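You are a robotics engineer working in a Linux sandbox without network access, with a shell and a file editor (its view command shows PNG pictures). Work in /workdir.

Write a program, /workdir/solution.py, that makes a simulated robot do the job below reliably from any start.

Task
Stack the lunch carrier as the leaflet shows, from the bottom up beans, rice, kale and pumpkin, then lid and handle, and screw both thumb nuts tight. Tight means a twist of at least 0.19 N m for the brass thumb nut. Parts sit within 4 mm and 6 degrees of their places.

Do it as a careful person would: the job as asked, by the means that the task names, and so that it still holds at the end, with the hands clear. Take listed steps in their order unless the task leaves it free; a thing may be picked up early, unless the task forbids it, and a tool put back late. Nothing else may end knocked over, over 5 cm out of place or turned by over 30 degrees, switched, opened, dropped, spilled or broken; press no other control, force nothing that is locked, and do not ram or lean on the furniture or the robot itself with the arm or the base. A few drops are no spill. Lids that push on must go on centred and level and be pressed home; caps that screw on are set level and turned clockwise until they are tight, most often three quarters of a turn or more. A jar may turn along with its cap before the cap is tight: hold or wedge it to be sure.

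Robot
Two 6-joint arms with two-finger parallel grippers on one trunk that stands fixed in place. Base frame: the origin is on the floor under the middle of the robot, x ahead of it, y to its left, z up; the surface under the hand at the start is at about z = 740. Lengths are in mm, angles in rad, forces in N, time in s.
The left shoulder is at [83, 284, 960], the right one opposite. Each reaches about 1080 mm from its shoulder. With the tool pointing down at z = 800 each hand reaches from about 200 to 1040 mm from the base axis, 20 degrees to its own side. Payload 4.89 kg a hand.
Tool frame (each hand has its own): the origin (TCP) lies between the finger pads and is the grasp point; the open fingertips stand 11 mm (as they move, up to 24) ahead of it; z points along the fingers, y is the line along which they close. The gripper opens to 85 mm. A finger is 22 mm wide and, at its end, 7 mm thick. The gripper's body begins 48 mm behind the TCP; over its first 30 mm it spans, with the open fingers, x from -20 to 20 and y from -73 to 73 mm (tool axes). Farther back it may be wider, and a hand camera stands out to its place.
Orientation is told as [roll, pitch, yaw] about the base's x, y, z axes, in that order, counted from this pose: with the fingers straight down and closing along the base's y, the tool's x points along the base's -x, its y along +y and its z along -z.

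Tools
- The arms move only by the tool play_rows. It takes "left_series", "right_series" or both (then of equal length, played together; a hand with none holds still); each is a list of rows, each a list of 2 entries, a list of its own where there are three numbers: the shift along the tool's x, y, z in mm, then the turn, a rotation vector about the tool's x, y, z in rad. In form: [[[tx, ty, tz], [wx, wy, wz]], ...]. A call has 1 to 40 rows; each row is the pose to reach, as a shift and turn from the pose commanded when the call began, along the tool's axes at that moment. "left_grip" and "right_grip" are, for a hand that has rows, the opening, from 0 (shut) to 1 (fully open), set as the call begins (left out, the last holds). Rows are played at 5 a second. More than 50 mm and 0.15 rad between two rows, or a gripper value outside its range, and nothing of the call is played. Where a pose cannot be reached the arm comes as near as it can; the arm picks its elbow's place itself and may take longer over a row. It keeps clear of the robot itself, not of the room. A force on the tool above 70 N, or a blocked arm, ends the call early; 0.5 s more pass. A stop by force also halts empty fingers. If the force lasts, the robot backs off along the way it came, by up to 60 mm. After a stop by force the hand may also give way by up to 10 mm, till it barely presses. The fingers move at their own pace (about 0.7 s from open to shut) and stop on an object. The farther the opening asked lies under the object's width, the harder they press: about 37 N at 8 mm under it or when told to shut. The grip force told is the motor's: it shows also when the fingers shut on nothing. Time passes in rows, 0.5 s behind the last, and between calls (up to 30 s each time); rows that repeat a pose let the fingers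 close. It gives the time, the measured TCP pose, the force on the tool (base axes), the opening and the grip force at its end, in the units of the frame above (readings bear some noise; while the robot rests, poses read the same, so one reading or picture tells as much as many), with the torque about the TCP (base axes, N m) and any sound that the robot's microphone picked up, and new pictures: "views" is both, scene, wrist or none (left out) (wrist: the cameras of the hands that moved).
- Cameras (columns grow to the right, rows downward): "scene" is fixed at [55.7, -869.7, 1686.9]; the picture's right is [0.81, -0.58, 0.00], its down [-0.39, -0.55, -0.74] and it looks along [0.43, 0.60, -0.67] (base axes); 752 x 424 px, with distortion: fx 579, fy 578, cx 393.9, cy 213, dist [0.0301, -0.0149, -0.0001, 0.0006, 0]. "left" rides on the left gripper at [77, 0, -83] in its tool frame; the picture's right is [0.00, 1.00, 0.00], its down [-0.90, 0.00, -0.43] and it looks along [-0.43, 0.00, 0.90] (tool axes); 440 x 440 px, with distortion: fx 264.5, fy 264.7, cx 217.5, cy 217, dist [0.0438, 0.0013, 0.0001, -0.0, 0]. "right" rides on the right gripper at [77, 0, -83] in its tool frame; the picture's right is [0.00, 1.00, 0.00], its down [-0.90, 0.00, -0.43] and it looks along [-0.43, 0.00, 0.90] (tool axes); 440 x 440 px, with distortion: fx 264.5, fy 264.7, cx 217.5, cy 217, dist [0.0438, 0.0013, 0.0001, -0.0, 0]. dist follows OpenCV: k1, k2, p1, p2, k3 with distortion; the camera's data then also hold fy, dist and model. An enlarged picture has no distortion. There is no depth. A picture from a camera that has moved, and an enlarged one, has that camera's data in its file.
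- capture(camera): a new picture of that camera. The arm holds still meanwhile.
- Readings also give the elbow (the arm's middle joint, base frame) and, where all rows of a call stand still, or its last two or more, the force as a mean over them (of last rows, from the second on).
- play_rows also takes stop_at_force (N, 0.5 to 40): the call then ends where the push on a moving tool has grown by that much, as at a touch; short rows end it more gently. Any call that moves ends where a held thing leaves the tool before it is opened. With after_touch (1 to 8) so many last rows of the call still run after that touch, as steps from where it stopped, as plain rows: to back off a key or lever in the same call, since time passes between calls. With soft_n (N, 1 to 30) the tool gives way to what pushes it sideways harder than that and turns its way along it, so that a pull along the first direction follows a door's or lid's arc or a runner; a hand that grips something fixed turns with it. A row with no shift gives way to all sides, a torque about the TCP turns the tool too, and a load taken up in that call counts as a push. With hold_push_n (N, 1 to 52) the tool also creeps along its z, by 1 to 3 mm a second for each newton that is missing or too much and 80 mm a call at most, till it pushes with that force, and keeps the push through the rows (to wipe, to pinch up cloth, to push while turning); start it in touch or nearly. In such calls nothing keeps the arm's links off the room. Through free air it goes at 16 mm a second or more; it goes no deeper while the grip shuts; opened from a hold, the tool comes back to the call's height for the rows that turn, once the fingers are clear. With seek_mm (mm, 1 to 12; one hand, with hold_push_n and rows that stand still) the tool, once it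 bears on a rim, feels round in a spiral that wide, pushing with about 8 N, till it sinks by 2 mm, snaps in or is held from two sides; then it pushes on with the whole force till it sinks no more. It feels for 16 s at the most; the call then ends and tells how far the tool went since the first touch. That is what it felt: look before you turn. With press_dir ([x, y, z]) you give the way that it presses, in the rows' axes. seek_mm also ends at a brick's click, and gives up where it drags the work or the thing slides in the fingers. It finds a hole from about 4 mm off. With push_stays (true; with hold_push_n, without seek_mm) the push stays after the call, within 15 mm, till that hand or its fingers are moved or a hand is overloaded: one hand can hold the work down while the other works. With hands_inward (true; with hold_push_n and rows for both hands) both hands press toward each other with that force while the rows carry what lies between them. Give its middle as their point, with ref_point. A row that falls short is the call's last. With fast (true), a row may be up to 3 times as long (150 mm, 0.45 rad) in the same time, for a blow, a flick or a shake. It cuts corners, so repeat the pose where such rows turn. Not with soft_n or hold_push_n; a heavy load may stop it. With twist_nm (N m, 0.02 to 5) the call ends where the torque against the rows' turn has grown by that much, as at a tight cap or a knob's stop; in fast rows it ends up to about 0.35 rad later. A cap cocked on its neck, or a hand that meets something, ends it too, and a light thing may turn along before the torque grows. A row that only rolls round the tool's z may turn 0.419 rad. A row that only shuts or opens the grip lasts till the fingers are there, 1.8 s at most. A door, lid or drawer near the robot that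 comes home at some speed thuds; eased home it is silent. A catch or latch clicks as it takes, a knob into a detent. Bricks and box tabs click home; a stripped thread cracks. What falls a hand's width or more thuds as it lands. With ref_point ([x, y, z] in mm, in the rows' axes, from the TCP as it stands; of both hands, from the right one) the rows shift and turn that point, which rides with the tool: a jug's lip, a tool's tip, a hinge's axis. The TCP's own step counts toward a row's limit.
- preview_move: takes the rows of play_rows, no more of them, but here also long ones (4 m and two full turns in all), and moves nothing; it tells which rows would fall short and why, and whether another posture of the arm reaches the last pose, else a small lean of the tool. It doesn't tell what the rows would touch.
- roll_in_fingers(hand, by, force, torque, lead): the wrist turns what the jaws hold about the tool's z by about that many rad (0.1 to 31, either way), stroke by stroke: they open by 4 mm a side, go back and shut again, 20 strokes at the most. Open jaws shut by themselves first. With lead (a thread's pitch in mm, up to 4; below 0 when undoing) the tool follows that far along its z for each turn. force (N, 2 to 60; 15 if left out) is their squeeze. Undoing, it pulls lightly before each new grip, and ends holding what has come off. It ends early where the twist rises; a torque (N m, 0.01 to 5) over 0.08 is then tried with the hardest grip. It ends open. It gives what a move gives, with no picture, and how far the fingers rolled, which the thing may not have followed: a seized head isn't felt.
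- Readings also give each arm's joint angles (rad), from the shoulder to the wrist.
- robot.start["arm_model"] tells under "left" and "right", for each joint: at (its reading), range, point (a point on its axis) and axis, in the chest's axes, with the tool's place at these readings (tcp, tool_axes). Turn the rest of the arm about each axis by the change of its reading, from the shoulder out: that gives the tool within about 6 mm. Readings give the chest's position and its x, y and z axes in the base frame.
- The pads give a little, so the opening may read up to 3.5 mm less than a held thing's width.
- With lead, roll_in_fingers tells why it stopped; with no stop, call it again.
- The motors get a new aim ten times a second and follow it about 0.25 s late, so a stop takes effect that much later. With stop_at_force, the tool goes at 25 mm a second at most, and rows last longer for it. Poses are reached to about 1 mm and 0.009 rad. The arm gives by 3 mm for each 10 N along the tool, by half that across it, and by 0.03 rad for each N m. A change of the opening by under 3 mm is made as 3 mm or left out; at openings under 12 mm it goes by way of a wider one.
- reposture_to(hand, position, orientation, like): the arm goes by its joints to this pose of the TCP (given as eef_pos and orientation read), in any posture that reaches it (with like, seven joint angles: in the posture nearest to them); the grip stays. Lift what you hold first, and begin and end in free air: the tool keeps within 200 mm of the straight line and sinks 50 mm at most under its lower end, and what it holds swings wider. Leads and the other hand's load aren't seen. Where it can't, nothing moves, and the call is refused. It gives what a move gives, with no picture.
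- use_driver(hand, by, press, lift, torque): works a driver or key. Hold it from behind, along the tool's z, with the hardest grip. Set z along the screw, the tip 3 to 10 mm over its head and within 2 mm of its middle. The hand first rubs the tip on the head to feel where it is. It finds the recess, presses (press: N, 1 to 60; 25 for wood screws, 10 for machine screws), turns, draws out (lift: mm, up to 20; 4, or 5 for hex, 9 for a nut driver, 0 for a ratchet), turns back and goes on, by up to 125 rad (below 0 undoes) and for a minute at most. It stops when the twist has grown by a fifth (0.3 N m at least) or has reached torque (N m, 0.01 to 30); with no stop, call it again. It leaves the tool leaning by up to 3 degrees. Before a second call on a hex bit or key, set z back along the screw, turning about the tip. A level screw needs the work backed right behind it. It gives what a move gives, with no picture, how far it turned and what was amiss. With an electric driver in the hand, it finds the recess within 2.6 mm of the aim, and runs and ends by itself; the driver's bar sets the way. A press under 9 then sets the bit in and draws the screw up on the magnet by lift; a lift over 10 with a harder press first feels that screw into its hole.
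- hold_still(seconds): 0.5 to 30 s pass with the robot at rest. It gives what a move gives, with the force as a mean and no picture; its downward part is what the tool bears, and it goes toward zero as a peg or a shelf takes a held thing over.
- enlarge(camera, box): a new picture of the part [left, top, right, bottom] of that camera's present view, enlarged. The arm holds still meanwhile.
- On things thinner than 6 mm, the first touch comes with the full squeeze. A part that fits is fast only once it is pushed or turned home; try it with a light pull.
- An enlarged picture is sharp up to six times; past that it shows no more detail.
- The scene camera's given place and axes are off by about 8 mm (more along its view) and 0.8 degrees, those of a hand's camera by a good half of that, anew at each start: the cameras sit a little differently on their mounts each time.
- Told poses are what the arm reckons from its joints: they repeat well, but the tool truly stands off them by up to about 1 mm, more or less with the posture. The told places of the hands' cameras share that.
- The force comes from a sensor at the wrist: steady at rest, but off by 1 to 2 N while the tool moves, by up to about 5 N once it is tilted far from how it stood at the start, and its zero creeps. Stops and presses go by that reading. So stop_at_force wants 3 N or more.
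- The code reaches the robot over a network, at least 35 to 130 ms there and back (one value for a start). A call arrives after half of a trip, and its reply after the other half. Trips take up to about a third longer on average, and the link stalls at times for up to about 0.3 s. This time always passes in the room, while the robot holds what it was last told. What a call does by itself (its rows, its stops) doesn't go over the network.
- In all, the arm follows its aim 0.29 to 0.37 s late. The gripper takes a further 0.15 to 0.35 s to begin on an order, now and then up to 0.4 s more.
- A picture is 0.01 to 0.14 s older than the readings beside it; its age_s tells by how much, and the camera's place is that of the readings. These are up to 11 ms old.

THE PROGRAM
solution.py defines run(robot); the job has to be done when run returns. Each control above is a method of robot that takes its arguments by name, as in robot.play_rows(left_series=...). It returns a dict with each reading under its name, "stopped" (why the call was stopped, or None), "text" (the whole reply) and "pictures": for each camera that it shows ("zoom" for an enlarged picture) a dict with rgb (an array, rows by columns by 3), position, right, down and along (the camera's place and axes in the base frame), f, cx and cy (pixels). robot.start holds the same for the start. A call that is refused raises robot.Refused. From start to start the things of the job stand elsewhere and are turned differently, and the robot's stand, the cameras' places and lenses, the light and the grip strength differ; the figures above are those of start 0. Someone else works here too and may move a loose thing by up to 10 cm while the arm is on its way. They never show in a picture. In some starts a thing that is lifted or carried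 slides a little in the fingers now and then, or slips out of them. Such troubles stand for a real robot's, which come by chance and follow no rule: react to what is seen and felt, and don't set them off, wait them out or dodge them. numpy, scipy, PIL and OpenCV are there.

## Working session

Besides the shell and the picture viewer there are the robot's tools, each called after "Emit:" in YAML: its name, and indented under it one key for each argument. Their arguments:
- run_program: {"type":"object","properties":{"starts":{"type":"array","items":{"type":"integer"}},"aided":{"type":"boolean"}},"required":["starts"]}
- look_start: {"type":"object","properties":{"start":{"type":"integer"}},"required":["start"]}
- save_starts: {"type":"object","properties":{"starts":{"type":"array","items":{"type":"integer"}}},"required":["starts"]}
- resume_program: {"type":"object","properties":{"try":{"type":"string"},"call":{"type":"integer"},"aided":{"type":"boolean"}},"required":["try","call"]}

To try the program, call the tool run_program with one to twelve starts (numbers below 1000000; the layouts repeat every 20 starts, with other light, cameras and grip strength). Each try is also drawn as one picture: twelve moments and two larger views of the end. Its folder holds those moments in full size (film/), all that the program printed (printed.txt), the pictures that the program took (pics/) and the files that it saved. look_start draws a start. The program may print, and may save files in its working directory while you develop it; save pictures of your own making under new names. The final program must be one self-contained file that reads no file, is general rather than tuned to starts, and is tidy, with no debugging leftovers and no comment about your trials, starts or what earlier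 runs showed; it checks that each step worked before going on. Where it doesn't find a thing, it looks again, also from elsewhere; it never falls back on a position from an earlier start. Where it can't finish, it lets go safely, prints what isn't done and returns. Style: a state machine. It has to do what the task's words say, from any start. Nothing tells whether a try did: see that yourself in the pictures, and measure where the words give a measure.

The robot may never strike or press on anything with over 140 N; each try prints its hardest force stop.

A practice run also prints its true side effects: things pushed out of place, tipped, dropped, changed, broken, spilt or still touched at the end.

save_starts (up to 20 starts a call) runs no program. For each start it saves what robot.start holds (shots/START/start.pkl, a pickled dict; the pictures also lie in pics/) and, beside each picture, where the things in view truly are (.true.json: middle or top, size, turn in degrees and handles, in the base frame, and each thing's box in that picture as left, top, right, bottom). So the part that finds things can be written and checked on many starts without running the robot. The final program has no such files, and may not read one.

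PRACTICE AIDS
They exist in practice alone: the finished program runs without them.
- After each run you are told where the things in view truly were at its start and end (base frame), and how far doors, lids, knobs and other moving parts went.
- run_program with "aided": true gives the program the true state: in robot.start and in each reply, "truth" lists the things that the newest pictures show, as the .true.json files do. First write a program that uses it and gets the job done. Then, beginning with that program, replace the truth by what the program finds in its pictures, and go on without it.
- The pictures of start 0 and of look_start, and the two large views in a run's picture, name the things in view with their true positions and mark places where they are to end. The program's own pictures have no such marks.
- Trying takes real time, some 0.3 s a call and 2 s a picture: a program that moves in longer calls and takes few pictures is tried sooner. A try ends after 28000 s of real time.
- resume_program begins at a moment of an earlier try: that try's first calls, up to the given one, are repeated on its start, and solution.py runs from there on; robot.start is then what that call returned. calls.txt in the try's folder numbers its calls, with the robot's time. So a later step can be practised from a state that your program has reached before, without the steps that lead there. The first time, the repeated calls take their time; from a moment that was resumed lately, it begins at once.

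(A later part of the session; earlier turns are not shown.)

```bash
cd /workdir && cat src/10_head.py src/20_shapes.py src/30_fit.py
```

```text
"""Stack the four-tier lunch carrier and screw its two thumb nuts tight."""
import itertools
import math
from collections import namedtuple

import cv2
import numpy as np
from scipy import ndimage
from scipy.spatial.transform import Rotation

TABLE = 740.0
EAR = 69.0            # from a part's middle to each of its two holes
ROD_TOP = 189.0       # above the table


# ---------------------------------------------------------------- poses (4 x 4)

def rigid(place=(0, 0, 0), turn=(0, 0, 0)):
    pose = np.eye(4)
    pose[:3, :3] = Rotation.from_rotvec(np.array(turn, float)).as_matrix()
    pose[:3, 3] = place
    return pose


def upright(x, y, z, yaw=0.0):
    return rigid((x, y, z), (0, 0, yaw))


def pointing_down(x, y, z, yaw=0.0):
    return upright(x, y, z, yaw) @ np.diag([-1.0, 1.0, -1.0, 1.0])


def shifted(pose, dx=0.0, dy=0.0, dz=0.0):
    return rigid((dx, dy, dz)) @ pose


def leaned(tool, angle):
    """The tool, turned about the line along which it closes so that its camera goes up."""
    return tool @ rigid(turn=(0, angle, 0))


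def inverse(pose):
    return np.linalg.inv(pose)


def apply(pose, points):
    return np.asarray(points, float) @ pose[:3, :3].T + pose[:3, 3]


def turn_of(pose):
    return Rotation.from_matrix(pose[:3, :3]).as_rotvec()


def yaw_of(pose):
    """Heading of a part or of the tool, taken from its y axis."""
    return math.atan2(-pose[0, 1], pose[1, 1])


def lean_of(pose):
    """How far a part leans from standing upright."""
    return math.acos(np.clip(pose[2, 2], -1, 1))


def wrapped(angle, near=0.0, period=2 * math.pi):
    return near + (angle - near + period / 2) % period - period / 2


def distance(a, b):
    """Between two poses, seen from above."""
    return float(np.linalg.norm(a[:2, 3] - b[:2, 3]))


# ---------------------------------------------------------------- shapes

class Solid:
    """A cylinder (maybe oval or bored) or a box, with the edges that show in pictures.

    edges: t top, b bottom, s sides, i top of the bore, o its bottom.
    """

    def __init__(self, pose, half, curved, bore=0.0, edges='', weight=1.0):
        self.pose, self.half, self.curved = pose, np.array(half, float), curved
        self.bore, self.edges, self.weight = bore, edges, weight

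    def moved(self, pose, edges=True):
        return Solid(pose @ self.pose, self.half, self.curved, self.bore,
                     self.edges if edges else '', self.weight)

    def outline(self, eye, step):
        """Points on the edges as seen from the eye, and the edges' directions there."""
        a, b, h = self.half
        runs, lines = [], []
        if self.curved:
            bore = self.bore
            for kind, ra, rb, z in (('t', a, b, h), ('b', a, b, -h), ('i', bore, bore, h), ('o', bore, bore, -h)):
                if kind in self.edges:
                    t = np.linspace(0, 2 * math.pi, max(16, int(math.pi * (ra + rb) / step)), endpoint=False)
                    runs.append((np.c_[ra * np.cos(t), rb * np.sin(t), 0 * t + z],
                                 np.c_[-np.sin(t), rb / ra * np.cos(t), 0 * t]))
            ex, ey = apply(inverse(self.pose), eye)[:2] / (a, b)
            spread = math.acos(1 / max(1.0, math.hypot(ex, ey)))
            corners = [(a * math.cos(t), b * math.sin(t))
                       for t in (math.atan2(ey, ex) + spread, math.atan2(ey, ex) - spread)]
        else:
            corners = [(a, b), (-a, b), (-a, -b), (a, -b)]
            for kind, z in (('t', h), ('b', -h)):
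                if kind in self.edges:
                    lines += [((*corners[k - 1], z), (*corners[k], z)) for k in range(4)]
        if 's' in self.edges:
            lines += [((*c, -h), (*c, h)) for c in corners]
        for start, end in np.array(lines, float):
            length = np.linalg.norm(end - start)
            count = max(2, int(length / step))
            t = (np.arange(count)[:, None] + 0.5) / count
            runs.append((start + t * (end - start), np.tile((end - start) / length, (count, 1))))
        points, along = (np.concatenate(column) for column in zip(*runs))
        return apply(self.pose, points), along @ self.pose[:3, :3].T

    def hides(self, points, eye, margin):
        """Which of the points this solid, grown by the margin, hides from the eye."""
        local = inverse(self.pose)
        start = apply(local, points)
        ray = apply(local, eye) - start + 1e-9
        half = self.half + margin

        def within_oval(radii):
            o, d = start[:, :2] / radii, ray[:, :2] / radii
            dd, od = (d * d).sum(1), (o * d).sum(1)
            root = np.sqrt(np.maximum(od * od - dd * ((o * o).sum(1) - 1), 0))
            return (-od - root) / dd, (-od + root) / dd

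        near, far = (-half - start) / ray, (half - start) / ray
        enter = np.maximum(np.minimum(near, far).max(1), 0)
        leave = np.minimum(np.maximum(near, far).min(1), 1)
        if self.curved:
            first, last = within_oval(half[:2])
            enter, leave = np.maximum(enter, first), np.minimum(leave, last)
        hidden = enter < leave
        if self.bore:
            first, last = within_oval(np.full(2, self.bore - margin))
            hidden &= (enter < first) | (leave > last)
        return hidden

    def distance_to(self, points):
        local = apply(inverse(self.pose), points)
        beyond = np.abs(local) - self.half
        if self.curved:
            beyond[:, 0] = (np.linalg.norm(local[:, :2] / self.half[:2], axis=1) - 1) * self.half[:2].min()
            beyond[:, 1] = 0
        return np.linalg.norm(np.maximum(beyond, 0), axis=1)


def drum(radius, z0, z1, edges='', x=0.0, bore=0.0, radius_y=None, weight=1.0):
    return Solid(rigid((x, 0, (z0 + z1) / 2)), (radius, radius_y or radius, (z1 - z0) / 2),
                 True, bore, edges, weight)


def block(xs, ys, zs, edges=''):
    spans = np.array([xs, ys, zs], float)
    return Solid(rigid(spans.mean(1)), np.abs(spans[:, 1] - spans[:, 0]) / 2, False, edges=edges)


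def moved(shape, pose, edges=True):
    return [solid.moved(pose, edges) for solid in shape]


def extent(shape, pose, margin=0.0):
    """Points that span the shape at that pose."""
    signs = np.array(list(itertools.product((-1, 1), repeat=3)))
    return np.concatenate([apply(pose @ solid.pose, signs * (solid.half + margin)) for solid in shape])


def at_both_ends(*solids):
    return list(solids) + moved(solids, upright(0, 0, 0, math.pi))


# Each part stands on z = 0 with its holes along x.
TIN = [drum(49.1, 41.2, 41.4, 'ti', bore=48.05), drum(47, 38, 40.9, 'i', bore=45.9),
       drum(50, 5.3, 40, 'bs', bore=46), drum(45, 0, 20)] + at_both_ends(
    drum(11.6, 28, 39.5, 'tbsi', EAR, 4.2, weight=2), block((49, 60), (-8.8, 8.8), (28, 39.5), 't'))
LID = [drum(50, 6, 11.5, 'ts'), drum(45, 0, 6), drum(7, 12, 25), drum(11.5, 25, 36, 'ts')] + at_both_ends(
    drum(11.5, 6, 14, 'tbsi', EAR, 4, weight=2), block((48.5, 60), (-9, 9), (6, 14), 't'))
HANDLE = [Solid(rigid((0, 0, 58), (0, math.pi / 2, 0)), (10, 10, 32), True, edges='s')] + at_both_ends(
    drum(11.5, 0, 8, 'tbsi', EAR, 4, weight=2), block((32, 60), (-10, 10), (5, 8), 't'),
    block((32, 35), (-10, 10), (8, 68), 'ts'))
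NUT = [drum(13, 5, 17, 'tbsi', bore=3.4), drum(8, 0, 5, 'bso', bore=3.4)]
TOP_EAR = [drum(11.5, 170, 178, 'ti', bore=4.3)]        # the handle's, as it sits on the stack
ROD_TIP = [drum(3, 178, ROD_TOP - 1, 'ts', weight=3), drum(2.1, ROD_TOP - 1, ROD_TOP, 't', weight=2)]
FRAME = [drum(87.4, 1, 9.5, 'tb', radius_y=59.4), drum(46.7, 9.5, 12, 't', bore=46)] + at_both_ends(
    drum(2.9, 12, 178, 's', EAR), *moved(ROD_TIP, upright(EAR, 0, 0)))


def gripper_shape(gap):
    """The fingers and their linkage in the tool frame, as far as they get into the camera's way."""
    def link(start, end, half_width):
        (y0, z0), (y1, z1) = start, end
        pose = rigid((0, (y0 + y1) / 2, (z0 + z1) / 2), (math.atan2(z1 - z0, y1 - y0), 0, 0))
        return Solid(pose, (half_width, math.hypot(y1 - y0, z1 - z0) / 2 + 7, 7.5), False)

    inner, share = gap / 2, gap / 85
    tip = 24.5 - 13 * share ** 2
    knuckle, heel = (inner + 7.7, tip - 44.5), (inner + 25.7, tip - 51)
    return at_both_ends(block((-11.5, 11.5), (inner, inner + 8), (tip - 40, tip)),
                        block((-8, 8), (inner + 6, inner + 14), (tip - 45, tip - 3)),
                        link(knuckle, (13.2, -77.5), 19), link(knuckle, heel, 13),
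                        link(heel, (55 + 7 * share, -63.5 - 24 * share), 9))

# ---------------------------------------------------------------- fitting shapes to pictures

CAMERA_MOUNT = rigid((76.75, 0, -83.2))
CAMERA_MOUNT[:3, :3] = np.array([[0, 1, 0], [-0.90269, 0, -0.43029], [-0.43029, 0, 0.90269]]).T

# match: the share of a shape's edges that the pictures bear out; evidence: those, less the others.
Fit = namedtuple('Fit', 'pose match evidence mount', defaults=(0.0, 0.0, None))
NEAR, FAR = (4, 2.5, 1.5, 1, 1), (10, 7, 5, 3, 2, 1.5, 1)      # pixels over which edges pull, pass by pass


def camera_pose(picture):
    pose = rigid(picture['position'])
    pose[:3, :3] = Rotation.from_matrix(np.c_[picture['right'], picture['down'], picture['along']]).as_matrix()
    return pose


class View:
    """An undistorted picture, the pose of what carries its camera, and the solids in its way."""

    def __init__(self, picture, carrier, mount, screens=()):
        self.rgb = np.asarray(picture['rgb'])
        self.image = cv2.GaussianBlur(self.rgb.astype(np.float32), (0, 0), 0.8)
        self.f, self.centre = picture['f'], np.array([picture['cx'], picture['cy']])
        self.carrier, self.mount, self.screens = carrier, mount, list(screens)

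    @property
    def eye(self):
        return (self.carrier @ self.mount)[:3, 3]

    def project(self, points, mount=None):
        """Pixels of base-frame points, and their depths."""
        seen = apply(inverse(self.carrier @ (self.mount if mount is None else mount)), points)
        depth = np.maximum(seen[..., 2:], 1.0)
        return self.centre + self.f * seen[..., :2] / depth, depth[..., 0]

    def shows(self, points, border=2):
        """Which base-frame points lie in the picture and behind no screen."""
        pixels, depth = self.project(points)
        size = np.array(self.rgb.shape[1::-1])
        shown = (depth > 20) & (pixels > border).all(-1) & (pixels < size - 1 - border).all(-1)
        for solid in self.screens:
            shown &= ~solid.hides(points, self.eye, 1.0)
        return shown

    def sample(self, image, pixels):
        pixels = pixels.astype(np.float32)
        return cv2.remap(image, pixels[..., 0], pixels[..., 1], cv2.INTER_LINEAR, borderMode=cv2.BORDER_REPLICATE)

    def edges_of(self, shape, pose, spacing=4.0):
        """The shape's visible edge points (in its own frame), their normals in the picture and weights."""
        eye = apply(inverse(pose), self.eye)
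        found = [(np.zeros((0, 3)), np.zeros((0, 3)), np.zeros(0), np.zeros(0))]
        for index, solid in enumerate(shape):
            if solid.edges:
                step = spacing * np.linalg.norm(eye - solid.pose[:3, 3]) / self.f
                points, along = solid.outline(eye, step)
                found.append((points, along, np.full(len(points), solid.weight), np.full(len(points), index)))
        points, along, weights, owner = (np.concatenate(column) for column in zip(*found))
        keep = self.shows(apply(pose, points))
        for index, solid in enumerate(shape):
            rest = np.flatnonzero(keep)
            own = owner[rest] == index
            keep[rest[own]] = ~solid.hides(points[rest[own]], eye, -0.1)
            keep[rest[~own]] = ~solid.hides(points[rest[~own]], eye, 0.3)
        points, along, weights = points[keep], along[keep], weights[keep]
        tangent = self.project(apply(pose, points + 0.1 * along))[0] - self.project(apply(pose, points))[0]
        tangent /= np.linalg.norm(tangent, axis=1, keepdims=True) + 1e-12
        return points, np.c_[-tangent[:, 1], tangent[:, 0]], weights

    def edges_near(self, pixels, normals, reach, count=4):
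        """For each pixel, the clearest edges along its normal: their offsets and strengths (0 to 1)."""
        offsets = np.arange(-reach - 1.5, reach + 1.6, 0.5)
        line = pixels[:, None] + offsets[None, :, None] * normals[:, None]
        aside = np.c_[normals[:, 1], -normals[:, 0]][:, None]
        profile = sum(self.sample(self.image, line + k * aside) for k in (-1.5, 0, 1.5)) / 3
        slope = np.linalg.norm(profile[:, 2:] - profile[:, :-2], axis=2)
        slope *= 100 / (30 + profile[:, 1:-1].mean(2))
        left, mid, right = slope[:, :-2], slope[:, 1:-1], slope[:, 2:]
        peaks = np.where((mid > left) & (mid >= right), mid, 0)
        exact = offsets[2:-2] + 0.25 * (right - left) / np.maximum(2 * mid - left - right, 1e-6)
        best = np.argsort(-peaks, axis=1)[:, :count]
        height = np.take_along_axis(peaks, best, 1)
        strength = height ** 2 / (height ** 2 + 5.0 ** 2) * np.sqrt(height / (height[:, :1] + 1e-6))
        return np.where(height > 0, np.take_along_axis(exact, best, 1), 0), strength

    def grain(self, blur):
        """The direction of the edges at each pixel, as a vector of twice their angle."""
        gx = cv2.Sobel(self.image, cv2.CV_32F, 1, 0, scale=0.125)
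        gy = cv2.Sobel(self.image, cv2.CV_32F, 0, 1, scale=0.125)
        xx, yy, xy = (gx * gx).sum(2), (gy * gy).sum(2), (gx * gy).sum(2)
        floor = (0.06 * (30 + self.image.mean(2))) ** 2
        field = np.dstack([xx - yy, 2 * xy]) / (xx + yy + floor)[..., None]
        return cv2.GaussianBlur(field, (0, 0), blur)


def fit(shape, pose, views, slack, blurs=NEAR, mount_slack=None):
    """Pull a shape onto the edges in the views.

    slack: how far the pose may be off, along (mm) and about (rad) its own axes.
    mount_slack: the same for the camera's mount, which is then found too.
    """
    sigma = np.array(list(slack) + list(mount_slack or ()), float)
    state = np.zeros(len(sigma))

    def unpack(x):
        x = x * sigma
        mount = views[0].mount @ rigid(x[6:9], x[9:]) if mount_slack else None
        return pose @ rigid(x[:3], x[3:6]), mount

    for blur in blurs:
        now, mount = unpack(state)
        nearby = [unpack(state + 1e-3 * axis) for axis in np.eye(len(sigma))]
        rows = []
        for view in views:
            points, normals, weights = view.edges_of(shape, now)
            if len(points):
                pixels, depth = view.project(apply(now, points), mount)
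                slopes = [((view.project(apply(p, points), m)[0] - pixels) * normals).sum(1) * 1e3 for p, m in nearby]
                rows.append((np.transpose(slopes), *view.edges_near(pixels, normals, 3 * blur), weights, view.f / depth))
        if not rows:
            return Fit(pose)
        jacobian, offsets, strengths, weights, scale = (np.concatenate(column) for column in zip(*rows))
        width = np.maximum(blur, 0.12 * scale)[:, None]
        step = np.zeros(len(sigma))
        for _ in range(6):
            odds = strengths * np.exp(-0.5 * ((offsets - (jacobian @ step)[:, None]) / width) ** 2)
            trust = odds / (odds.sum(1, keepdims=True) + 0.1)
            gain = weights / (2.0 * blur) ** 2
            normal = jacobian.T @ (jacobian * (gain * trust.sum(1))[:, None]) + np.eye(len(sigma))
            step = np.linalg.solve(normal, jacobian.T @ (gain * (trust * offsets).sum(1)) - state)
        state += step
    found, mount = unpack(state)
    borne_out = weights[odds.max(1) > 0.25].sum()
    return Fit(found, borne_out / weights.sum(), 2 * borne_out - weights.sum(), mount)


def search(shape, guess, view, reach, swing, keep=3):
    """The likeliest poses within reach (mm) and swing (rad) of a guess, by trying them all."""
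    scale = view.f / view.project(guess[:3, 3])[1]
    stride = max(1.5 / scale, reach / 14)
    grain = view.grain(max(1.5, stride * scale * 0.7))
    steps = np.arange(-(reach // stride), reach // stride + 1) * stride
    shifts = np.array([(dx, dy, 0) for dx in steps for dy in steps])
    lever = min(EAR, np.abs(extent(shape, np.eye(4))[:, :2]).max())
    turns = int(swing * lever / max(stride, 2.0))
    tried = []
    for turn in np.linspace(-swing, swing, 2 * turns + 1) if turns else [0.0]:
        pose = guess @ upright(0, 0, 0, turn)
        points, normals, weights = view.edges_of(shape, pose, spacing=7.0)
        if len(points):
            seen = view.sample(grain, view.project(apply(pose, points)[None] + shifts[:, None])[0])
            wanted = np.c_[normals[:, 0] ** 2 - normals[:, 1] ** 2, 2 * normals[:, 0] * normals[:, 1]]
            scores = (seen * wanted).sum(2) @ weights / (weights.sum() + 20)
            tried += [(scores[k], shifted(pose, *shifts[k])) for k in np.argsort(-scores)[:12]]
    best = []
    for _, pose in sorted(tried, key=lambda entry: -entry[0]):
        apart = (distance(pose, other) + lever * abs(wrapped(yaw_of(pose) - yaw_of(other))) for other in best)
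        if len(best) < keep and min(apart, default=math.inf) > 2.5 * stride + 1:
            best.append(pose)
    return best


def locate(shape, guess, view, slack, reach, swing, blurs=NEAR):
    """The best fit among the likeliest poses near a guess."""
    fits = [fit(shape, pose, [view], slack, blurs) for pose in search(shape, guess, view, reach, swing)]
    return max(fits, key=lambda found: found.match, default=Fit(guess))


def rod_in_hole(view, hole):
    """Where a rod stands in the hole at that pose, seen from above: its tip is lighter than the gap round it."""
    steps = np.arange(-1.5, 1.6, 0.1)
    shifts = np.array([(x, y, 0) for x in steps for y in steps if math.hypot(x, y) < 1.6])
    angles = np.linspace(0, 2 * math.pi, 48, endpoint=False)
    ring = np.c_[np.cos(angles), np.sin(angles), 0 * angles]
    light = np.log(view.image.mean(2) + 8)
    tip, gap = (view.sample(light, view.project(apply(hole, shifts[:, None] + radius * ring + (0, 0, ROD_TOP - 1)))[0])
                for radius in (2.6, 3.3))
    return hole @ rigid(shifts[np.argmax((tip - gap).sum(1))])
```

```bash
cd /workdir && cat src/40_spot.py src/45_parts.py src/50_hand.py
```

```text
# ---------------------------------------------------------------- spotting things by their colours

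TABLE_X, TABLE_Y = (300, 1030), (-680, 680)

# A ring about a thing's middle, at some height; its tone against the table's; and how much its
# brightness may vary. A tone is the logarithm of the brightness, of red/green and of blue/green.
Patch = namedtuple('Patch', 'inner outer height tone mottle')


def spot(patches, view, step=2.0):
    """The places on the table where the view shows these patches, as (misfit, x, y); under 5 is a plain likeness."""
    grid = np.dstack(np.meshgrid(np.arange(*TABLE_X, step), np.arange(*TABLE_Y, step), indexing='ij'))
    red, green, blue = cv2.split(np.log(view.image + 8))
    tones = np.dstack([(red + green + blue) / 3, red - green, blue - green])

    def from_above(height):
        pixels, depth = view.project(np.dstack([grid, np.full(grid.shape[:2], TABLE + height)]))
        inside = (depth > 20) & (pixels > 0).all(2) & (pixels < len(tones) - 1).all(2)
        return view.sample(tones, pixels), inside.astype(np.float32)

    plan, inside = from_above(0)
    if not inside.any():
        return []
    plan[inside == 0] = np.median(plan[inside > 0], axis=0)
    table = ndimage.median_filter(plan[::10, ::10], (15, 15, 1), mode='mirror')
    table = cv2.resize(table, plan.shape[1::-1])
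    misfit = 0.0
    for patch in patches:
        plan, inside = from_above(patch.height)
        span = np.arange(-(patch.outer // step), patch.outer // step + 1) * step
        radius = np.hypot(span[:, None], span)
        ring = ((radius >= patch.inner) & (radius <= patch.outer)).astype(np.float32)
        plan = (plan - table) * inside[..., None]
        share, tone, square = (cv2.filter2D(field, -1, ring / ring.sum()) for field in (inside, plan, plan[..., 0] ** 2))
        tone /= share[..., None] + 1e-3
        variance = square / (share + 1e-3) - tone[..., 0] ** 2
        tolerance = (0.2, 0.035, 0.035) + 0.1 * np.abs(patch.tone)
        misfit += (((tone - patch.tone) / tolerance) ** 2).sum(2) + variance / patch.mottle ** 2 + 40 * (1 - share) ** 2
    misfit /= len(patches)
    lows = (misfit == ndimage.minimum_filter(misfit, round(44 / step))) & (misfit < 20)
    places = np.c_[grid[lows], np.full(lows.sum(), TABLE + patches[0].height)]
    return [(cost, *place[:2]) for cost, place, shown in zip(misfit[lows], places, view.shows(places)) if shown]


# ---------------------------------------------------------------- the parts

# grips: tool poses in the part's frame; opening, width: of the jaws around it and on it;
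# mouth: height of its holes' lower ends; core: height of what the fingers hold it by;
# swing: how far its heading can be off before it looks the same; falls: its tilts about x once fallen over.
Kind = namedtuple('Kind', 'shape grips opening width mouth core swing falls')
# seat: where it belongs, in the carrier's frame.
Part = namedtuple('Part', 'name kind patches seat')

TINS = Kind(TIN, [pointing_down(0, y, 48, yaw) for y in (-47.6, 47.6) for yaw in (0, math.pi)],
            opening=21, width=5.2, mouth=28, core=30, swing=math.pi / 2, falls=())
LIDS = Kind(LID, [pointing_down(0, 0, 43, side * math.pi / 2) for side in (-1, 1)],
            opening=47, width=24.1, mouth=6, core=30, swing=math.pi / 2, falls=())
HANDLES = Kind(HANDLE, [pointing_down(0, 0, 64.5, side * math.pi / 2) for side in (-1, 1)],
               opening=85, width=69.9, mouth=0, core=58, swing=math.pi / 2, falls=(math.pi / 2,))
NUTS = Kind(NUT, [pointing_down(0, 0, 26.5, k * math.pi / 8) for k in range(16)],
            opening=44, width=25.9, mouth=0, core=11, swing=0.0, falls=(0.735, math.pi / 2, math.pi))


def bare_table(inner, outer, height):
    return Patch(inner, outer, height, (-0.1, 0, 0), 0.3)


def tin(name, food, enamel, height):
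    return Part(name, TINS, [Patch(0, 35, 20, food, 0.4), Patch(46, 50, 40, enamel, 0.5)], upright(0, 0, height))


def nut(name, x):
    return Part(name, NUTS, [Patch(5, 11, 17, (-0.65, 0.24, -0.74), 0.4), bare_table(21, 28, 17)], upright(x, 0, 184))


PARTS = [
    tin('bean tin', (-1.48, 0.46, -0.21), (-0.64, -0.15, 0.31), 12),
    tin('rice tin', (-0.04, 0.07, -0.11), (-0.56, 0.47, -0.03), 48),
    tin('kale tin', (-1.40, -0.30, -0.53), (-0.32, 0.11, -0.47), 84),
    tin('pumpkin tin', (-0.85, 0.57, -0.80), (-0.58, -0.13, -0.23), 120),
    Part('lid', LIDS, [Patch(0, 8, 36, (-1.12, 0.03, -0.02), 0.3), Patch(28, 44, 12, (0.33, 0.02, -0.04), 0.12),
                       bare_table(56, 66, 12)], upright(0, 0, 156)),
    Part('handle', HANDLES, [Patch(0, 8, 60, (-0.63, 0.42, -0.29), 0.25), Patch(14, 26, 60, (-0.3, 0.14, -0.1), 0.4),
                             bare_table(38, 50, 60)], upright(0, 0, 170)),
    nut('first nut', EAR),
    nut('second nut', -EAR),
]
FRAME_PATCHES = [Patch(0, 55, 10, (-0.78, -0.02, 0.02), 0.2), Patch(62, 84, 10, (-0.45, 0, 0), 0.5), bare_table(92, 104, 10)]

STANDING = (4, 4, 0.3, 0.003, 0.003, 0.08)      # how far the fit may move a thing that rests on the table
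ASKEW = (6, 6, 8, 0.15, 0.15, 0.08)             # the same for one that rests on something else
FAIR_MATCH, GOOD_MATCH, CLOSE_MATCH = 0.6, 0.72, 0.8


def sightings(patches, views, avoid=()):
    """Where the views show these colours, away from the poses to avoid: (misfit, pose, view), the likeliest first."""
    seen = [(misfit, upright(x, y, TABLE), view) for view in views for misfit, x, y in spot(patches, view)]
    return sorted((each for each in seen if all(distance(each[1], pose) > 24 for pose in avoid)), key=lambda each: each[0])


def find(shape, patches, swing, views, avoid=()):
    """The pose of a thing that stands on the table, by its colours and then its edges; None if no view shows it."""
    for _, guess, view in [each for each in sightings(patches, views, avoid) if each[0] < 5][:4]:
        found = locate(shape, guess, view, STANDING, 35 if shape is FRAME else 20 if swing else 10, swing)
        if found.match > FAIR_MATCH:
            return upright(*found.pose[:2, 3], TABLE, yaw_of(found.pose))
    return None


def refit(kind, guess, view, reach, swing, slack=STANDING):
    """Find a part near a guess; it keeps the guess's height and tilt unless the slack is ASKEW."""
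    pivot = rigid(apply(guess, (0, 0, kind.core)))
    lie = inverse(pivot) @ guess
    found = locate(moved(kind.shape, lie), pivot, view, slack, reach, swing, FAR if slack is ASKEW else NEAR)
    level = upright(*found.pose[:2, 3], pivot[2, 3], yaw_of(found.pose) if swing else 0.0)
    return found._replace(pose=(found.pose if slack is ASKEW else level) @ lie)


def or_askew(kind, found, view, reach, swing):
    """That fit, unless the part is plainly better taken to rest askew on something."""
    if found.match > CLOSE_MATCH:
        return found
    askew = refit(kind, found.pose, view, reach, swing, ASKEW)
    return askew if askew.match > max(found.match + 0.15, GOOD_MATCH) else found


def make_out(part, place, view):
    """How a part lies whose colours show at that place: upright, fallen over or askew."""
    kind, reach = part.kind, 20 if part.kind.swing else 10
    ray = place[:3, 3] + (0, 0, part.patches[0].height) - view.eye

    def attempt(tilt, heading, swing):
        lie = upright(0, 0, 0, heading) @ rigid(turn=(tilt, 0, 0)) @ rigid((0, 0, -kind.core))
        height = TABLE - extent(kind.shape, lie)[:, 2].min()
        return refit(kind, rigid(view.eye + ray * (height - view.eye[2]) / ray[2]) @ lie, view, reach, swing)

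    fits = [attempt(tilt, 0, kind.swing) for tilt in (0, math.pi) if tilt in (0, *kind.falls)]
    if max(found.match for found in fits) < CLOSE_MATCH:
        fits += [attempt(tilt, k * math.pi / 6, math.pi / 12) for tilt in kind.falls if tilt < math.pi for k in range(12)]
    return or_askew(kind, max(fits, key=lambda found: found.evidence), view, reach, kind.swing)


def makeshift_grips(kind, pose):
    """Grips across a part that has fallen over or is hemmed in, good only for putting it down again."""
    core, floor, grips = apply(pose, (0, 0, kind.core)), extent(kind.shape, pose)[:, 2].min(), []
    for grip, lean in itertools.product(kind.grips, (-0.45, 0.0, 0.45, 0.8) if kind.falls else ()):
        if abs((pose @ grip)[2, 1]) < 0.15:
            tool = leaned(pointing_down(*core, yaw_of(pose @ grip)), lean) @ rigid((0, 0, kind.core - grip[2, 3]))
            lowest = extent(gripper_shape(kind.width), tool)[:, 2].min()
            grips.append(inverse(pose) @ shifted(tool, dz=max(0, max(floor, TABLE) + 2.5 - lowest)))
    return grips


def righted(held):
    """The tool, leaned as far as it can be over a table to have a part that is held so most nearly upright."""
    tools = (leaned(pointing_down(0, 0, 0), lean) for lean in np.arange(-0.46, 1.16, 0.02))
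    return min(tools, key=lambda tool: lean_of(tool @ held))

# ---------------------------------------------------------------- one arm

CARRY_HEIGHT = 1050.0       # of the TCP, where anything that it holds passes over the carrier
CLEAR_X = 700               # up to here the TCP and its load keep off the leaflet at the table's far edge
WRIST = (0, 0, -242)        # in the tool frame


class Setback(Exception):
    """A step didn't work out; the message says how."""


class Hand:
    """An arm with its gripper and camera. Poses are those of the tool, in the base frame."""

    def __init__(self, robot, side):
        self.robot, self.side = robot, side
        self.outward = 1 if side == 'left' else -1
        self.base = np.add(robot.start['chest position'], robot.start['arm_model'][side]['point'][0])
        self.mount = CAMERA_MOUNT
        self.lens = robot.start['pictures'][side]
        self.load = []                      # the solids that it holds, in the tool frame
        self.yielding = np.zeros(3)         # the shift to make before the next stroke
        self.note(robot.start)

    def note(self, reply):
        """Take over this arm's readings from a reply."""
        def read(name):
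            return reply[f'{self.side}_{name}']

        turn = Rotation.from_euler('xyz', read('orientation')).as_rotvec()
        self.pose = rigid(read('eef_pos'), turn) @ pointing_down(0, 0, 0)
        self.force = np.array(read('contact_force'), float)
        self.twist = float(read('moment')[2])
        self.gap = float(read('finger_gap'))
        return reply

    def heading(self, pose):
        """The way the arm points with the tool at that pose: the middle of the yaws that the wrist can give."""
        x, y, _ = apply(pose, WRIST) - self.base
        return math.atan2(y, x) + self.outward * math.asin(134 / max(math.hypot(x, y), 134))

    def wrist(self, pose, back, aside):
        """Points of the wrist, whose links go 100 mm back and then 134 mm aside to the forearm."""
        heading = self.heading(pose)
        across = np.array([-math.sin(heading), math.cos(heading), 0])
        link = np.cross(across, pose[:3, 2])
        return apply(pose, WRIST) + np.outer(back, link / np.linalg.norm(link)) + np.outer(aside, self.outward * across)

    def spare_reach(self, pose):
        """How much farther out the arm could hold the tool, at this height and lean."""
        x, y, z = self.wrist(pose, 100, 134)[0] - self.base
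        return math.sqrt(max(817 ** 2 - z ** 2, 0)) - math.hypot(x, y)

    def leeway(self, pose):
        """How far the tool is from where the arm is stretched out, or else folded up."""
        return min(self.spare_reach(pose), np.linalg.norm(self.wrist(pose, 100, 134)[0] - self.base) - 175)

    def wrist_turn(self, pose):
        return abs(wrapped(yaw_of(pose) - self.heading(pose)))

    def within_reach(self, pose, margin=12.0):
        """The pose, drawn in as far as the arm's reach demands."""
        inward = self.base[:2] - pose[:2, 3]
        return shifted(pose, *inward / np.linalg.norm(inward) * max(0, margin - self.spare_reach(pose)))

    def backed_off(self, pose, way):
        return self.within_reach(pose @ rigid((0, 0, -way)))

    def at_height(self, pose, z):
        return self.within_reach(shifted(pose, dz=z - pose[2, 3]))

    def bulk(self, pose, opening):
        """Balls (middles, radii) that enclose load, fingers, gripper, camera and wrist at that pose."""
        balls = [(0, side * (opening / 2 + 5), z, 12) for side in (-1, 1) for z in (10, -10, -30)]
        balls += [(0, y, z, 24) for y in (-52, -26, 0, 26, 52) for z in (-68, -95)]
        balls += [(0, 0, z, 48) for z in (-130, -170, -210)] + [(77, 0, -95, 30), (45, 0, -110, 30)]
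        balls += [(*point, 0) for solid in self.load if solid.edges for point in solid.outline(np.zeros(3), 20)[0]]
        balls = np.array(balls, float)
        wrist = self.wrist(pose, (0, 50, 100, 100, 100, 100, 100, 150), (0, 0, -40, 0, 45, 90, 134, 134))
        return np.r_[apply(pose, balls[:, :3]), wrist], np.r_[balls[:, 3], [48] * len(wrist)]

    def clearance(self, pose, opening, solids):
        middles, radii = self.bulk(pose, opening)
        return min((solid.distance_to(middles) - radii).min() for solid in solids)

    def play(self, rows, opening=None, **options):
        """Play rows (poses relative to the present one); tells why they were stopped, if so."""
        options[f'{self.side}_series'] = [[row[:3, 3].tolist(), turn_of(row).tolist()] for row in rows]
        if opening is not None:
            options[f'{self.side}_grip'] = min(1.0, opening / 85.0)
        return self.note(self.robot.play_rows(**options))['stopped']

    def rows_to(self, goal, pace):
        """A straight, gently starting and ending path; the wrist never turns through its dead sector."""
        start = self.pose
        yaws = [wrapped(yaw_of(pose), self.heading(pose)) for pose in (start, goal)]
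        tilts = [turn_of(inverse(pointing_down(0, 0, 0, yaw)) @ pose) for yaw, pose in zip(yaws, (start, goal))]
        way = np.linalg.norm(goal[:3, 3] - start[:3, 3])
        turn = abs(yaws[1] - yaws[0]) + np.linalg.norm(tilts[1] - tilts[0])
        count = math.ceil(max(way / pace, turn / 0.13, 0.1))
        speeds = [1.0] * count if count < 3 else [0.4] + [1.0] * count + [0.4]
        margin, rows = min(12, self.spare_reach(start), self.spare_reach(goal)), []
        for share in np.cumsum(speeds) / sum(speeds):
            place, yaw, tilt = (a + share * (b - a) for a, b in ((start[:3, 3], goal[:3, 3]), yaws, tilts))
            rows.append(inverse(start) @ self.within_reach(pointing_down(*place, yaw) @ rigid(turn=tilt), margin))
        return rows

    def go(self, goal, pace=40.0, opening=None, **options):
        """Move to a pose, by pace mm a row at most; tells why it was stopped, if so."""
        while True:
            rows = self.rows_to(goal, pace)
            stopped = self.play(rows[:22], opening, **options)
            if stopped or len(rows) <= 22:
                return stopped

    def travel(self, goal, opening=None):
        """A move through free air, which has to arrive."""
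        stopped = self.go(goal, 28.0 if self.load else 45.0, opening)
        if stopped or np.linalg.norm(self.pose[:3, 3] - goal[:3, 3]) > 12:
            raise Setback(f'the {self.side} hand did not arrive ({stopped or "out of reach"})')

    def settle(self, goal, within=0.3):
        """Arrive, and take out what error is left."""
        self.travel(goal)
        for _ in range(3):
            error = inverse(goal) @ self.pose
            if max(np.linalg.norm(error[:2, 3]), EAR * np.linalg.norm(turn_of(error))) < within:
                break
            self.travel(goal)

    def lower(self, depth, pace, force):
        """Go straight down until something is touched; tells why it stopped, if so."""
        return self.go(shifted(self.pose, dz=-depth), pace, stop_at_force=force)

    def rise(self):
        """Go straight up, as far as the arm's reach allows, to the carrying height."""
        if self.pose[2, 3] < 850 and self.spare_reach(shifted(self.pose, dz=CARRY_HEIGHT - self.pose[2, 3])) < 12:
            self.travel(self.at_height(self.pose, 870))
        if self.pose[2, 3] < CARRY_HEIGHT - 5:
            self.travel(self.at_height(self.pose, CARRY_HEIGHT))

    def skim(self, goal, solids):
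        """Take the load toward the goal without lifting it, back from the far edge first, until it nears a solid."""
        x, y, z = self.pose[:3, 3]
        tilt = inverse(pointing_down(x, y, z, yaw_of(self.pose))) @ self.pose
        for corner in (self.pose.copy(), goal):
            end = self.within_reach(pointing_down(min(corner[0, 3], CLEAR_X), corner[1, 3], z, yaw_of(corner)) @ tilt)
            way = [self.pose @ row for row in self.rows_to(end, 15)]
            free = list(itertools.takewhile(lambda pose: self.clearance(pose, self.gap, solids) > 20, way))
            if len(free) > 1:
                self.travel(free[-1])
            if len(free) < len(way):
                return

    def set_jaws(self, opening):
        return self.play([np.eye(4)] * 4, opening)

    def regrip(self, yaw, opening):
        """Open and turn back to that yaw for another stroke; gives the force and twist with nothing held."""
        back = wrapped(yaw_of(self.pose) - yaw)
        rows = [rigid(turn=(0, 0, back * k / 4)) for k in (0, 0, 0, 1, 2, 3, 4)]
        self.play(rows + [rigid(self.yielding @ self.pose[:3, :3], (0, 0, back))] * 2, opening)
        self.yielding = np.zeros(3)
        return self.force, self.twist

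    def yield_to(self, push):
        """Have the next stroke start nearer to the axis of what is turned, which this side force points to."""
        if np.linalg.norm(push[:2]) > 1.2:
            self.yielding = 0.2 * push * (1, 1, 0)

    def vantage(self, points, yaw, lowest):
        """The pose that has the camera most nearly and closely over the points, with all of them in sight."""
        points = np.asarray(points, float)
        pose = pointing_down(0, 0, lowest, yaw)
        pose = shifted(pose, *(points.mean(0) - (pose @ self.mount)[:3, 3])[:2])
        steps = np.arange(-150, 151, 10)
        shifts = np.array(list(itertools.product(steps, steps, range(0, 161, 20))), float)
        view = View(self.lens, pose, self.mount, moved(gripper_shape(self.gap) + self.load, pose))
        shown = view.shows((points - shifts[:, None]).reshape(-1, 3), border=12).reshape(len(shifts), -1).mean(1)
        cost = np.linalg.norm(shifts[:, :2], axis=1) + 0.8 * shifts[:, 2] - 5000 * shown
        poses = (shifted(pose, *shifts[k]) for k in np.argsort(cost))
        return next((pose for pose in poses if self.spare_reach(pose) > 12), self.at_height(pose, lowest))

    def look(self, points=None):
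        """A view of the given base-frame points, enlarged to fit them, or else the whole picture."""
        width = self.lens['rgb'].shape[1]
        corner, side = np.zeros(2), width
        if points is not None:
            pixels = np.clip(View(self.lens, self.pose, self.mount).project(points)[0], 0, width)
            side = int(np.clip(np.ptp(pixels, axis=0).max() * 1.06 + 8, width / 6 + 1, width))
            corner = np.clip((pixels.min(0) + pixels.max(0) - side) / 2, 0, width - side)
        left, top = (int(value) for value in corner)
        picture = self.robot.enlarge(camera=self.side, box=[left, top, left + side, top + side])['pictures']['zoom']
        self.pose[:3, :3] = (camera_pose(picture) @ inverse(CAMERA_MOUNT))[:3, :3]     # finer than the reading
        screens = moved(gripper_shape(self.gap) + self.load, self.pose)
        return View(picture, self.pose.copy(), self.mount, screens)
```

```bash
cd /workdir && sed -n 1,290p src/60_job.py
```

```text
# ---------------------------------------------------------------- the job

SURVEYS = [[(715, 270, 0.0), (505, 270, 0.0)],          # TCP x, outward y and yaw, round by round
           [(640, 90, 0.0), (620, 450, 0.0), (400, 300, 0.0)],
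           [(700, 200, 0.7), (520, 380, -0.7), (430, 120, 0.3)]]
CALIBRATION = [(-1.9, 30, -50, 1040), (-1.0, 10, 60, 1075), (0.0, -25, 0, 1120),     # yaw, x, y off the frame, z
               (0.0, 20, -70, 1050), (1.0, 35, 0, 1030), (1.9, 15, 55, 1060)]
STROKE = 0.6            # rad to either side, within which the fingers clear the handle
ROUND_NUT = 35.5        # the opening between two strokes
FREE_STROKES = 24       # take a nut to just above the handle
SNUG, TIGHT, AIM = 0.08, 0.21, 0.26      # N m; TIGHT is the 0.19 asked for plus the sensor's noise
HULL = drum(88, 0, 240, radius_y=60)     # encloses the carrier
MOST_STEPS, MOST_SURVEYS = 70, 6         # spent on one part


class Job:
    """A state machine: each state is a method that does one step, checks it and returns the next state."""

    def __init__(self, robot):
        self.robot = robot
        self.hands = [Hand(robot, 'left'), Hand(robot, 'right')]
        self.hand = None            # the one at work; the other is parked
        self.frame = None           # the carrier's pose
        self.lying = {}             # name: pose of each loose part, as last seen
        self.stacked = []
        self.held = None            # the present part's pose in the tool frame, while it is held
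        self.tries = 0              # at the rods, left to the present grip
        self.views = []             # of the last survey
        self.in_vain = []           # places where the present part was looked for and not found
        self.failed_grips = []      # hand and camera pose of the tries to grip it that came to nothing
        self.surveys = 0            # made for the present part since it was last gripped
        self.steps = 0              # spent on the present part
        self.strokes = 0            # given to the present nut
        self.turns = [PARTS[k] for k in (-1, -2, -1, -2, -1)]       # the nuts, as they are yet to be tightened
        self.twists = {}            # name: the twist that a nut has last borne

    def run(self):
        state = self.start
        while state:
            self.steps += 1
            try:
                state = state()
            except (Setback, self.robot.Refused) as setback:
                print(f'{self.part.name}: {setback}')
                state = {self.finish: None, self.give_up: self.finish}.get(state, self.recover)
            if self.steps > MOST_STEPS and state not in (None, self.finish):
                state = self.give_up

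    @property
    def part(self):
        """The part at hand: the next to be stacked, or else the next nut to be tightened."""
        return (PARTS[len(self.stacked):] + self.turns + PARTS[-1:])[0]

    @property
    def holding(self):
        return self.held is not None and abs(self.hand.gap - self.part.kind.width) < 3

    # ------------------------------------------------------------ helpers

    def park(self, hand):
        hand.rise()
        beside = 0 if self.frame is None else hand.outward * self.frame[1, 3] + 350
        hand.travel(pointing_down(340, hand.outward * max(430, beside), 1180))

    def work_with(self, hand):
        if self.hand not in (None, hand):
            self.park(self.hand)
        self.hand = hand
        return hand

    def let_go(self, opening):
        self.hand.set_jaws(opening)
        self.held, self.hand.load = None, []

    def note_stacked(self):
        self.lying.pop(self.part.name, None)
        self.stacked.append(self.part)
        self.in_vain, self.steps, self.strokes = [], 0, 0

    def on_carrier(self, edges=True):
        """The solids of the parts stacked so far, in the carrier's frame."""
        return [solid for part in self.stacked for solid in moved(part.kind.shape, part.seat, edges)]

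    def obstacles(self):
        solids = moved(FRAME + self.on_carrier(), self.frame)
        for part in PARTS:
            if part.name in self.lying and part is not self.part:
                solids += moved(part.kind.shape, self.lying[part.name])
        return solids

    def place_of_part(self):
        """The spot on the table where the present part's core was last seen."""
        pose = self.lying[self.part.name]
        return upright(*apply(pose, (0, 0, self.part.kind.core))[:2], TABLE, yaw_of(pose))

    def times_in_vain(self, place):
        return sum(distance(place, other) < 25 for other in self.in_vain)

    def hints(self, views):
        """Places that show the present part's colours; those that were tried in vain come later or not at all."""
        others = [pose for name, pose in self.lying.items() if name != self.part.name]
        for view in views:
            view.screens += moved(self.on_carrier(), self.frame)
        seen = sorted(sightings(self.part.patches, views, others), key=lambda each: each[0] + 8 * self.times_in_vain(each[1]))
        return [place for _, place, _ in seen if self.times_in_vain(place) < 3]

    def best_grip(self, grips):
        """The hand and grip that keep farthest from other things and from the arm's limits, and the room they have."""
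        kind, solids, options = self.part.kind, self.obstacles(), [(math.inf, self.hand, None, -math.inf)]
        for grip in grips:
            pose = self.lying[self.part.name] @ grip
            tilt_left = lean_of(righted(inverse(grip)) @ inverse(grip))
            for hand in (hand for hand in self.hands if hand.wrist_turn(pose) < 2.7):
                back = hand.backed_off(pose, 55)
                way = [pose, back] + [hand.at_height(back, z) for z in (870, 930, 990) if z > back[2, 3]]
                leeway = min(hand.leeway(step) for step in (pose, pose @ rigid((0, 0, -20)), pointing_down(*self.frame[:2, 3], 1020)))
                room = leeway if leeway < 0 else min(hand.clearance(step, kind.opening, solids) for step in way)
                failures = sum(other is hand and distance(camera, pose @ hand.mount) < 12 for other, camera in self.failed_grips)
                cost = (1000 * (room < 0) + 200 * tilt_left + 120 * failures - 4 * min(room, 25)
                        - min(leeway, 50) - 0.03 * hand.spare_reach(pose) + 4 * hand.wrist_turn(pose) - 5 * (hand is self.hand)
                        + 0.3 * max(hand.bulk(pose, kind.opening)[0][:, 0].max(), 830))
                options.append((cost, hand, grip, room))
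        return min(options, key=lambda option: option[0])[1:]

    def free_place(self):
        """The tool's pose that has the held part on the table nearby, clear of everything else."""
        hand, solids, options = self.hand, self.obstacles(), []
        tilt = righted(self.held)
        height = TABLE - extent(gripper_shape(hand.gap) + hand.load, tilt)[:, 2].min()
        for x, y in itertools.product(range(420, CLEAR_X + 1, 40), range(-480, 481, 40)):
            tool = upright(x, y, height, hand.heading(upright(x, y, 0))) @ tilt
            if hand.leeway(tool) > 60 and distance(tool, upright(*hand.base)) > 440:
                room = min(solid.distance_to([(tool @ self.held)[:3, 3]])[0] for solid in solids)
                beyond = max(0, hand.bulk(tool, hand.gap)[0][:, 0].max() - 770)
                worth = min(room, 150) + 3 * min(hand.clearance(tool, hand.gap, solids), 30) - 3 * beyond
                options.append((worth - 0.05 * distance(tool, hand.pose), tool))
        return max(options, key=lambda option: option[0])[1]

    def measure_grip(self):
        """Find how the part sits in the fingers, where it may have slid or swung."""
        hand, kind = self.hand, self.part.kind
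        if not self.holding:
            raise Setback('it is no longer in the fingers')
        hand.load = []
        shape = moved(kind.shape, self.held)
        view = hand.look(extent(shape, hand.pose, 5))
        hand.load = shape
        pads = rigid((0, 0, 15))
        shape = moved(shape, inverse(pads))
        slack = (2, 0.7, 2, 0.01, 0.04, 0.03) if kind.swing else (2, 0.7, 2, 0.005, 0.02, 0.001)
        found = fit(shape, hand.pose @ pads, [view], slack, (8, 5, 3, 2, 1.5, 1, 1))
        if found.match < 0.8:
            starts = [rigid((0, 0, slide), (0, swing, 0)) for slide in (0, 4, 8, 12) for swing in (-0.16, -0.08, 0, 0.08, 0.16)]
            fits = [fit(shape, hand.pose @ pads @ start, [view], slack, (8, 5, 3, 2, 1.5, 1)) for start in starts]
            found = max([found] + fits, key=lambda each: each.match)
        if found.match < 0.5:
            raise Setback('its place in the fingers cannot be made out')
        self.held = inverse(hand.pose) @ found.pose @ inverse(pads) @ self.held
        hand.load = moved(kind.shape, self.held)

    def hover(self, points, yaw, above):
        """Go to where the camera sees these points best, with fingers and load above that height.

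        A load is lifted only once it is beside the carrier, so that it never has far to fall on the way.
        """
        hand = self.hand
        lowest = above + extent(gripper_shape(hand.gap) + hand.load, np.eye(4))[:, 2].max() + 18
        pose = hand.vantage(points, yaw, lowest)
        if hand.load and hand.pose[2, 3] < lowest - 60:
            hand.skim(pose, [HULL.moved(self.frame)])
        if distance(hand.pose, pose) > 160:
            hand.rise()
            hand.travel(hand.at_height(pose, max(CARRY_HEIGHT, pose[2, 3])))
        elif hand.pose[2, 3] < lowest - 3:
            hand.travel(shifted(hand.pose, dz=lowest - hand.pose[2, 3]))
        hand.travel(pose)

    def find_carrier(self, yaw):
        """Search widely for the carrier, from one side after another."""
        hand, whole = self.hand, FRAME + self.on_carrier()
        for turn in (0, 0.8, -0.8):
            around = extent([drum(130, 0, 120)], self.frame)
            self.hover(around, yaw + turn, TABLE + 260)
            view = hand.look()
            found = max((locate(whole, self.frame, view, STANDING, reach, swing) for reach, swing in ((40, 0.4), (125, 1.2))),
                        key=lambda each: each.match)
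            if found.match > FAIR_MATCH:
                self.frame = upright(*found.pose[:2, 3], TABLE, yaw_of(found.pose))
                return
        raise Setback('the carrier is not to be seen')

    def look_at_carrier(self, points, yaw, extra=()):
        """View all of the carrier from where these points of it are seen best; gives the view and its pose in it.

        extra: solids that may be on it besides the parts stacked so far.
        """
        whole = FRAME + self.on_carrier()
        shapes = [whole, whole + list(extra)] if extra else [whole]
        for _ in range(2):
            bounds = extent(shapes[-1], self.frame, 8)
            self.hover(apply(self.frame, points), yaw, bounds[:, 2].max() - 8)
            view = self.hand.look(bounds)
            found = max((locate(shape, self.frame, view, (3, 3, 1, 0.004, 0.004, 0.05), 8, 0.1) for shape in shapes),
                        key=lambda each: each.match)
            if found.match > FAIR_MATCH:
                return view, found.pose
            self.find_carrier(yaw)
        raise Setback('the carrier cannot be made out')

    def sight_rods(self, yaw):
        """Correct the carrier's pose by a close look at both rods' tips."""
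        tips = [extent(ROD_TIP, upright(x, 0, 0), 4) for x in (EAR, -EAR)]
        view, pose = self.look_at_carrier(np.concatenate(tips), yaw)
        views = [view] + [self.hand.look(apply(pose, 1.5 * tip - 0.5 * tip.mean(0))) for tip in tips]
        found = fit(FRAME + self.on_carrier(edges=False), pose, views, (1.5, 1.5, 1, 0.004, 0.004, 0.02), (6, 4, 2.5, 1.5, 1))
        if found.match < 0.45:
            raise Setback('the rods cannot be made out')
        self.frame = upright(*apply(found.pose, (0, 0, ROD_TOP))[:2], TABLE, yaw_of(found.pose))

    def sight_axis(self, yaw, nut_on):
        """Correct where the present nut's rod stands by a look from above, at its tip or at the nut on it."""
        axis = upright(self.part.seat[0, 3], 0, 0)
        shape = moved(NUT, upright(0, 0, 180 if self.part in self.stacked else 184)) if nut_on else TOP_EAR
        _, pose = self.look_at_carrier(extent(shape, axis, 4), yaw)
        view = self.hand.look(extent(shape, pose @ axis, 6))
        found = locate(shape, pose @ axis, view, (1.5, 1.5, 2, 0.001, 0.001, 0.001), 2.5, 0)
        if found.match < 0.45:
            raise Setback('its rod cannot be made out')
        rod = found.pose if nut_on else rod_in_hole(view, found.pose)
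        self.frame = upright(*rod[:2, 3], TABLE, yaw_of(pose)) @ inverse(axis)

    def tool_over_seat(self, height):
        """The tool's pose that has the held part level over its seat, with its holes that high over the rods."""
        part, hand = self.part, self.hand
        seat = self.frame @ part.seat
        seat[2, 3] = TABLE + ROD_TOP + height - part.kind.mouth
        if part.kind is NUTS:
            tool = self.nut_pose(STROKE)
            return shifted(tool, *(seat - tool @ self.held)[:3, 3])
        poses = [seat @ upright(0, 0, 0, turn) @ inverse(self.held) for turn in (0, math.pi)]
        return min(poses, key=lambda pose: hand.wrist_turn(pose) - 0.03 * min(hand.spare_reach(pose), 50))

    def height_over_seat(self):
        return (self.hand.pose @ self.held)[2, 3] - TABLE - self.part.seat[2, 3]

    def nut_pose(self, turn=0.0):
        """The tool's pose on the present nut as it sits on its rod, turned that far from the middle of its stroke."""
        yaw = wrapped(yaw_of(self.frame), self.hand.heading(self.frame), math.pi)
        return pointing_down(*(self.frame @ self.part.seat)[:2, 3], TABLE + 207.5, yaw + turn)

    def straddle_nut(self):
        """Bring the open fingers round the present nut on its rod."""
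        hand = self.hand
        self.sight_axis(yaw_of(self.nut_pose()), nut_on=True)
        hand.travel(hand.at_height(self.nut_pose(), hand.pose[2, 3]), ROUND_NUT)
        hand.settle(shifted(self.nut_pose(), dz=25))
        if hand.lower(25, 5, 5):
            raise Setback('the fingers met something on their way down')

    def stroke(self, steps=1):
        """Give the nut one clockwise stroke, in so many steps, or until it bears the twist aimed for.

        Gives the twist that it has borne: of several readings, the second highest.
        """
        hand, twists = self.hand, []
        force, idle = hand.regrip(yaw_of(self.nut_pose(STROKE)), ROUND_NUT)
        count = math.ceil(3 / steps)
        turn = [rigid(turn=(0, 0, 2 * STROKE / steps * (k + 1) / count)) for k in range(count)]
        while len(twists) < steps and sum(twist >= AIM for twist in twists) < 2:
            hand.play(turn if twists else [np.eye(4)] * 4 + turn, 0)
            if abs(hand.gap - NUTS.width) > 3:
                raise Setback('the fingers find no nut on the rod')
            twists.append(hand.twist - idle)
        hand.yield_to(hand.force - force)
        return sorted(twists)[-2:][0]

    # ------------------------------------------------------------ states

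    def start(self):
        for hand in sorted(self.hands, key=lambda each: -each.outward * each.pose[1, 3]):
            self.hand = hand
            self.park(hand)
        return self.survey

    def survey(self):
        """Look over the whole table, from new places each round."""
        if self.surveys >= MOST_SURVEYS:
            print(f'The {"frame" if self.frame is None else self.part.name} is nowhere to be had.')
```

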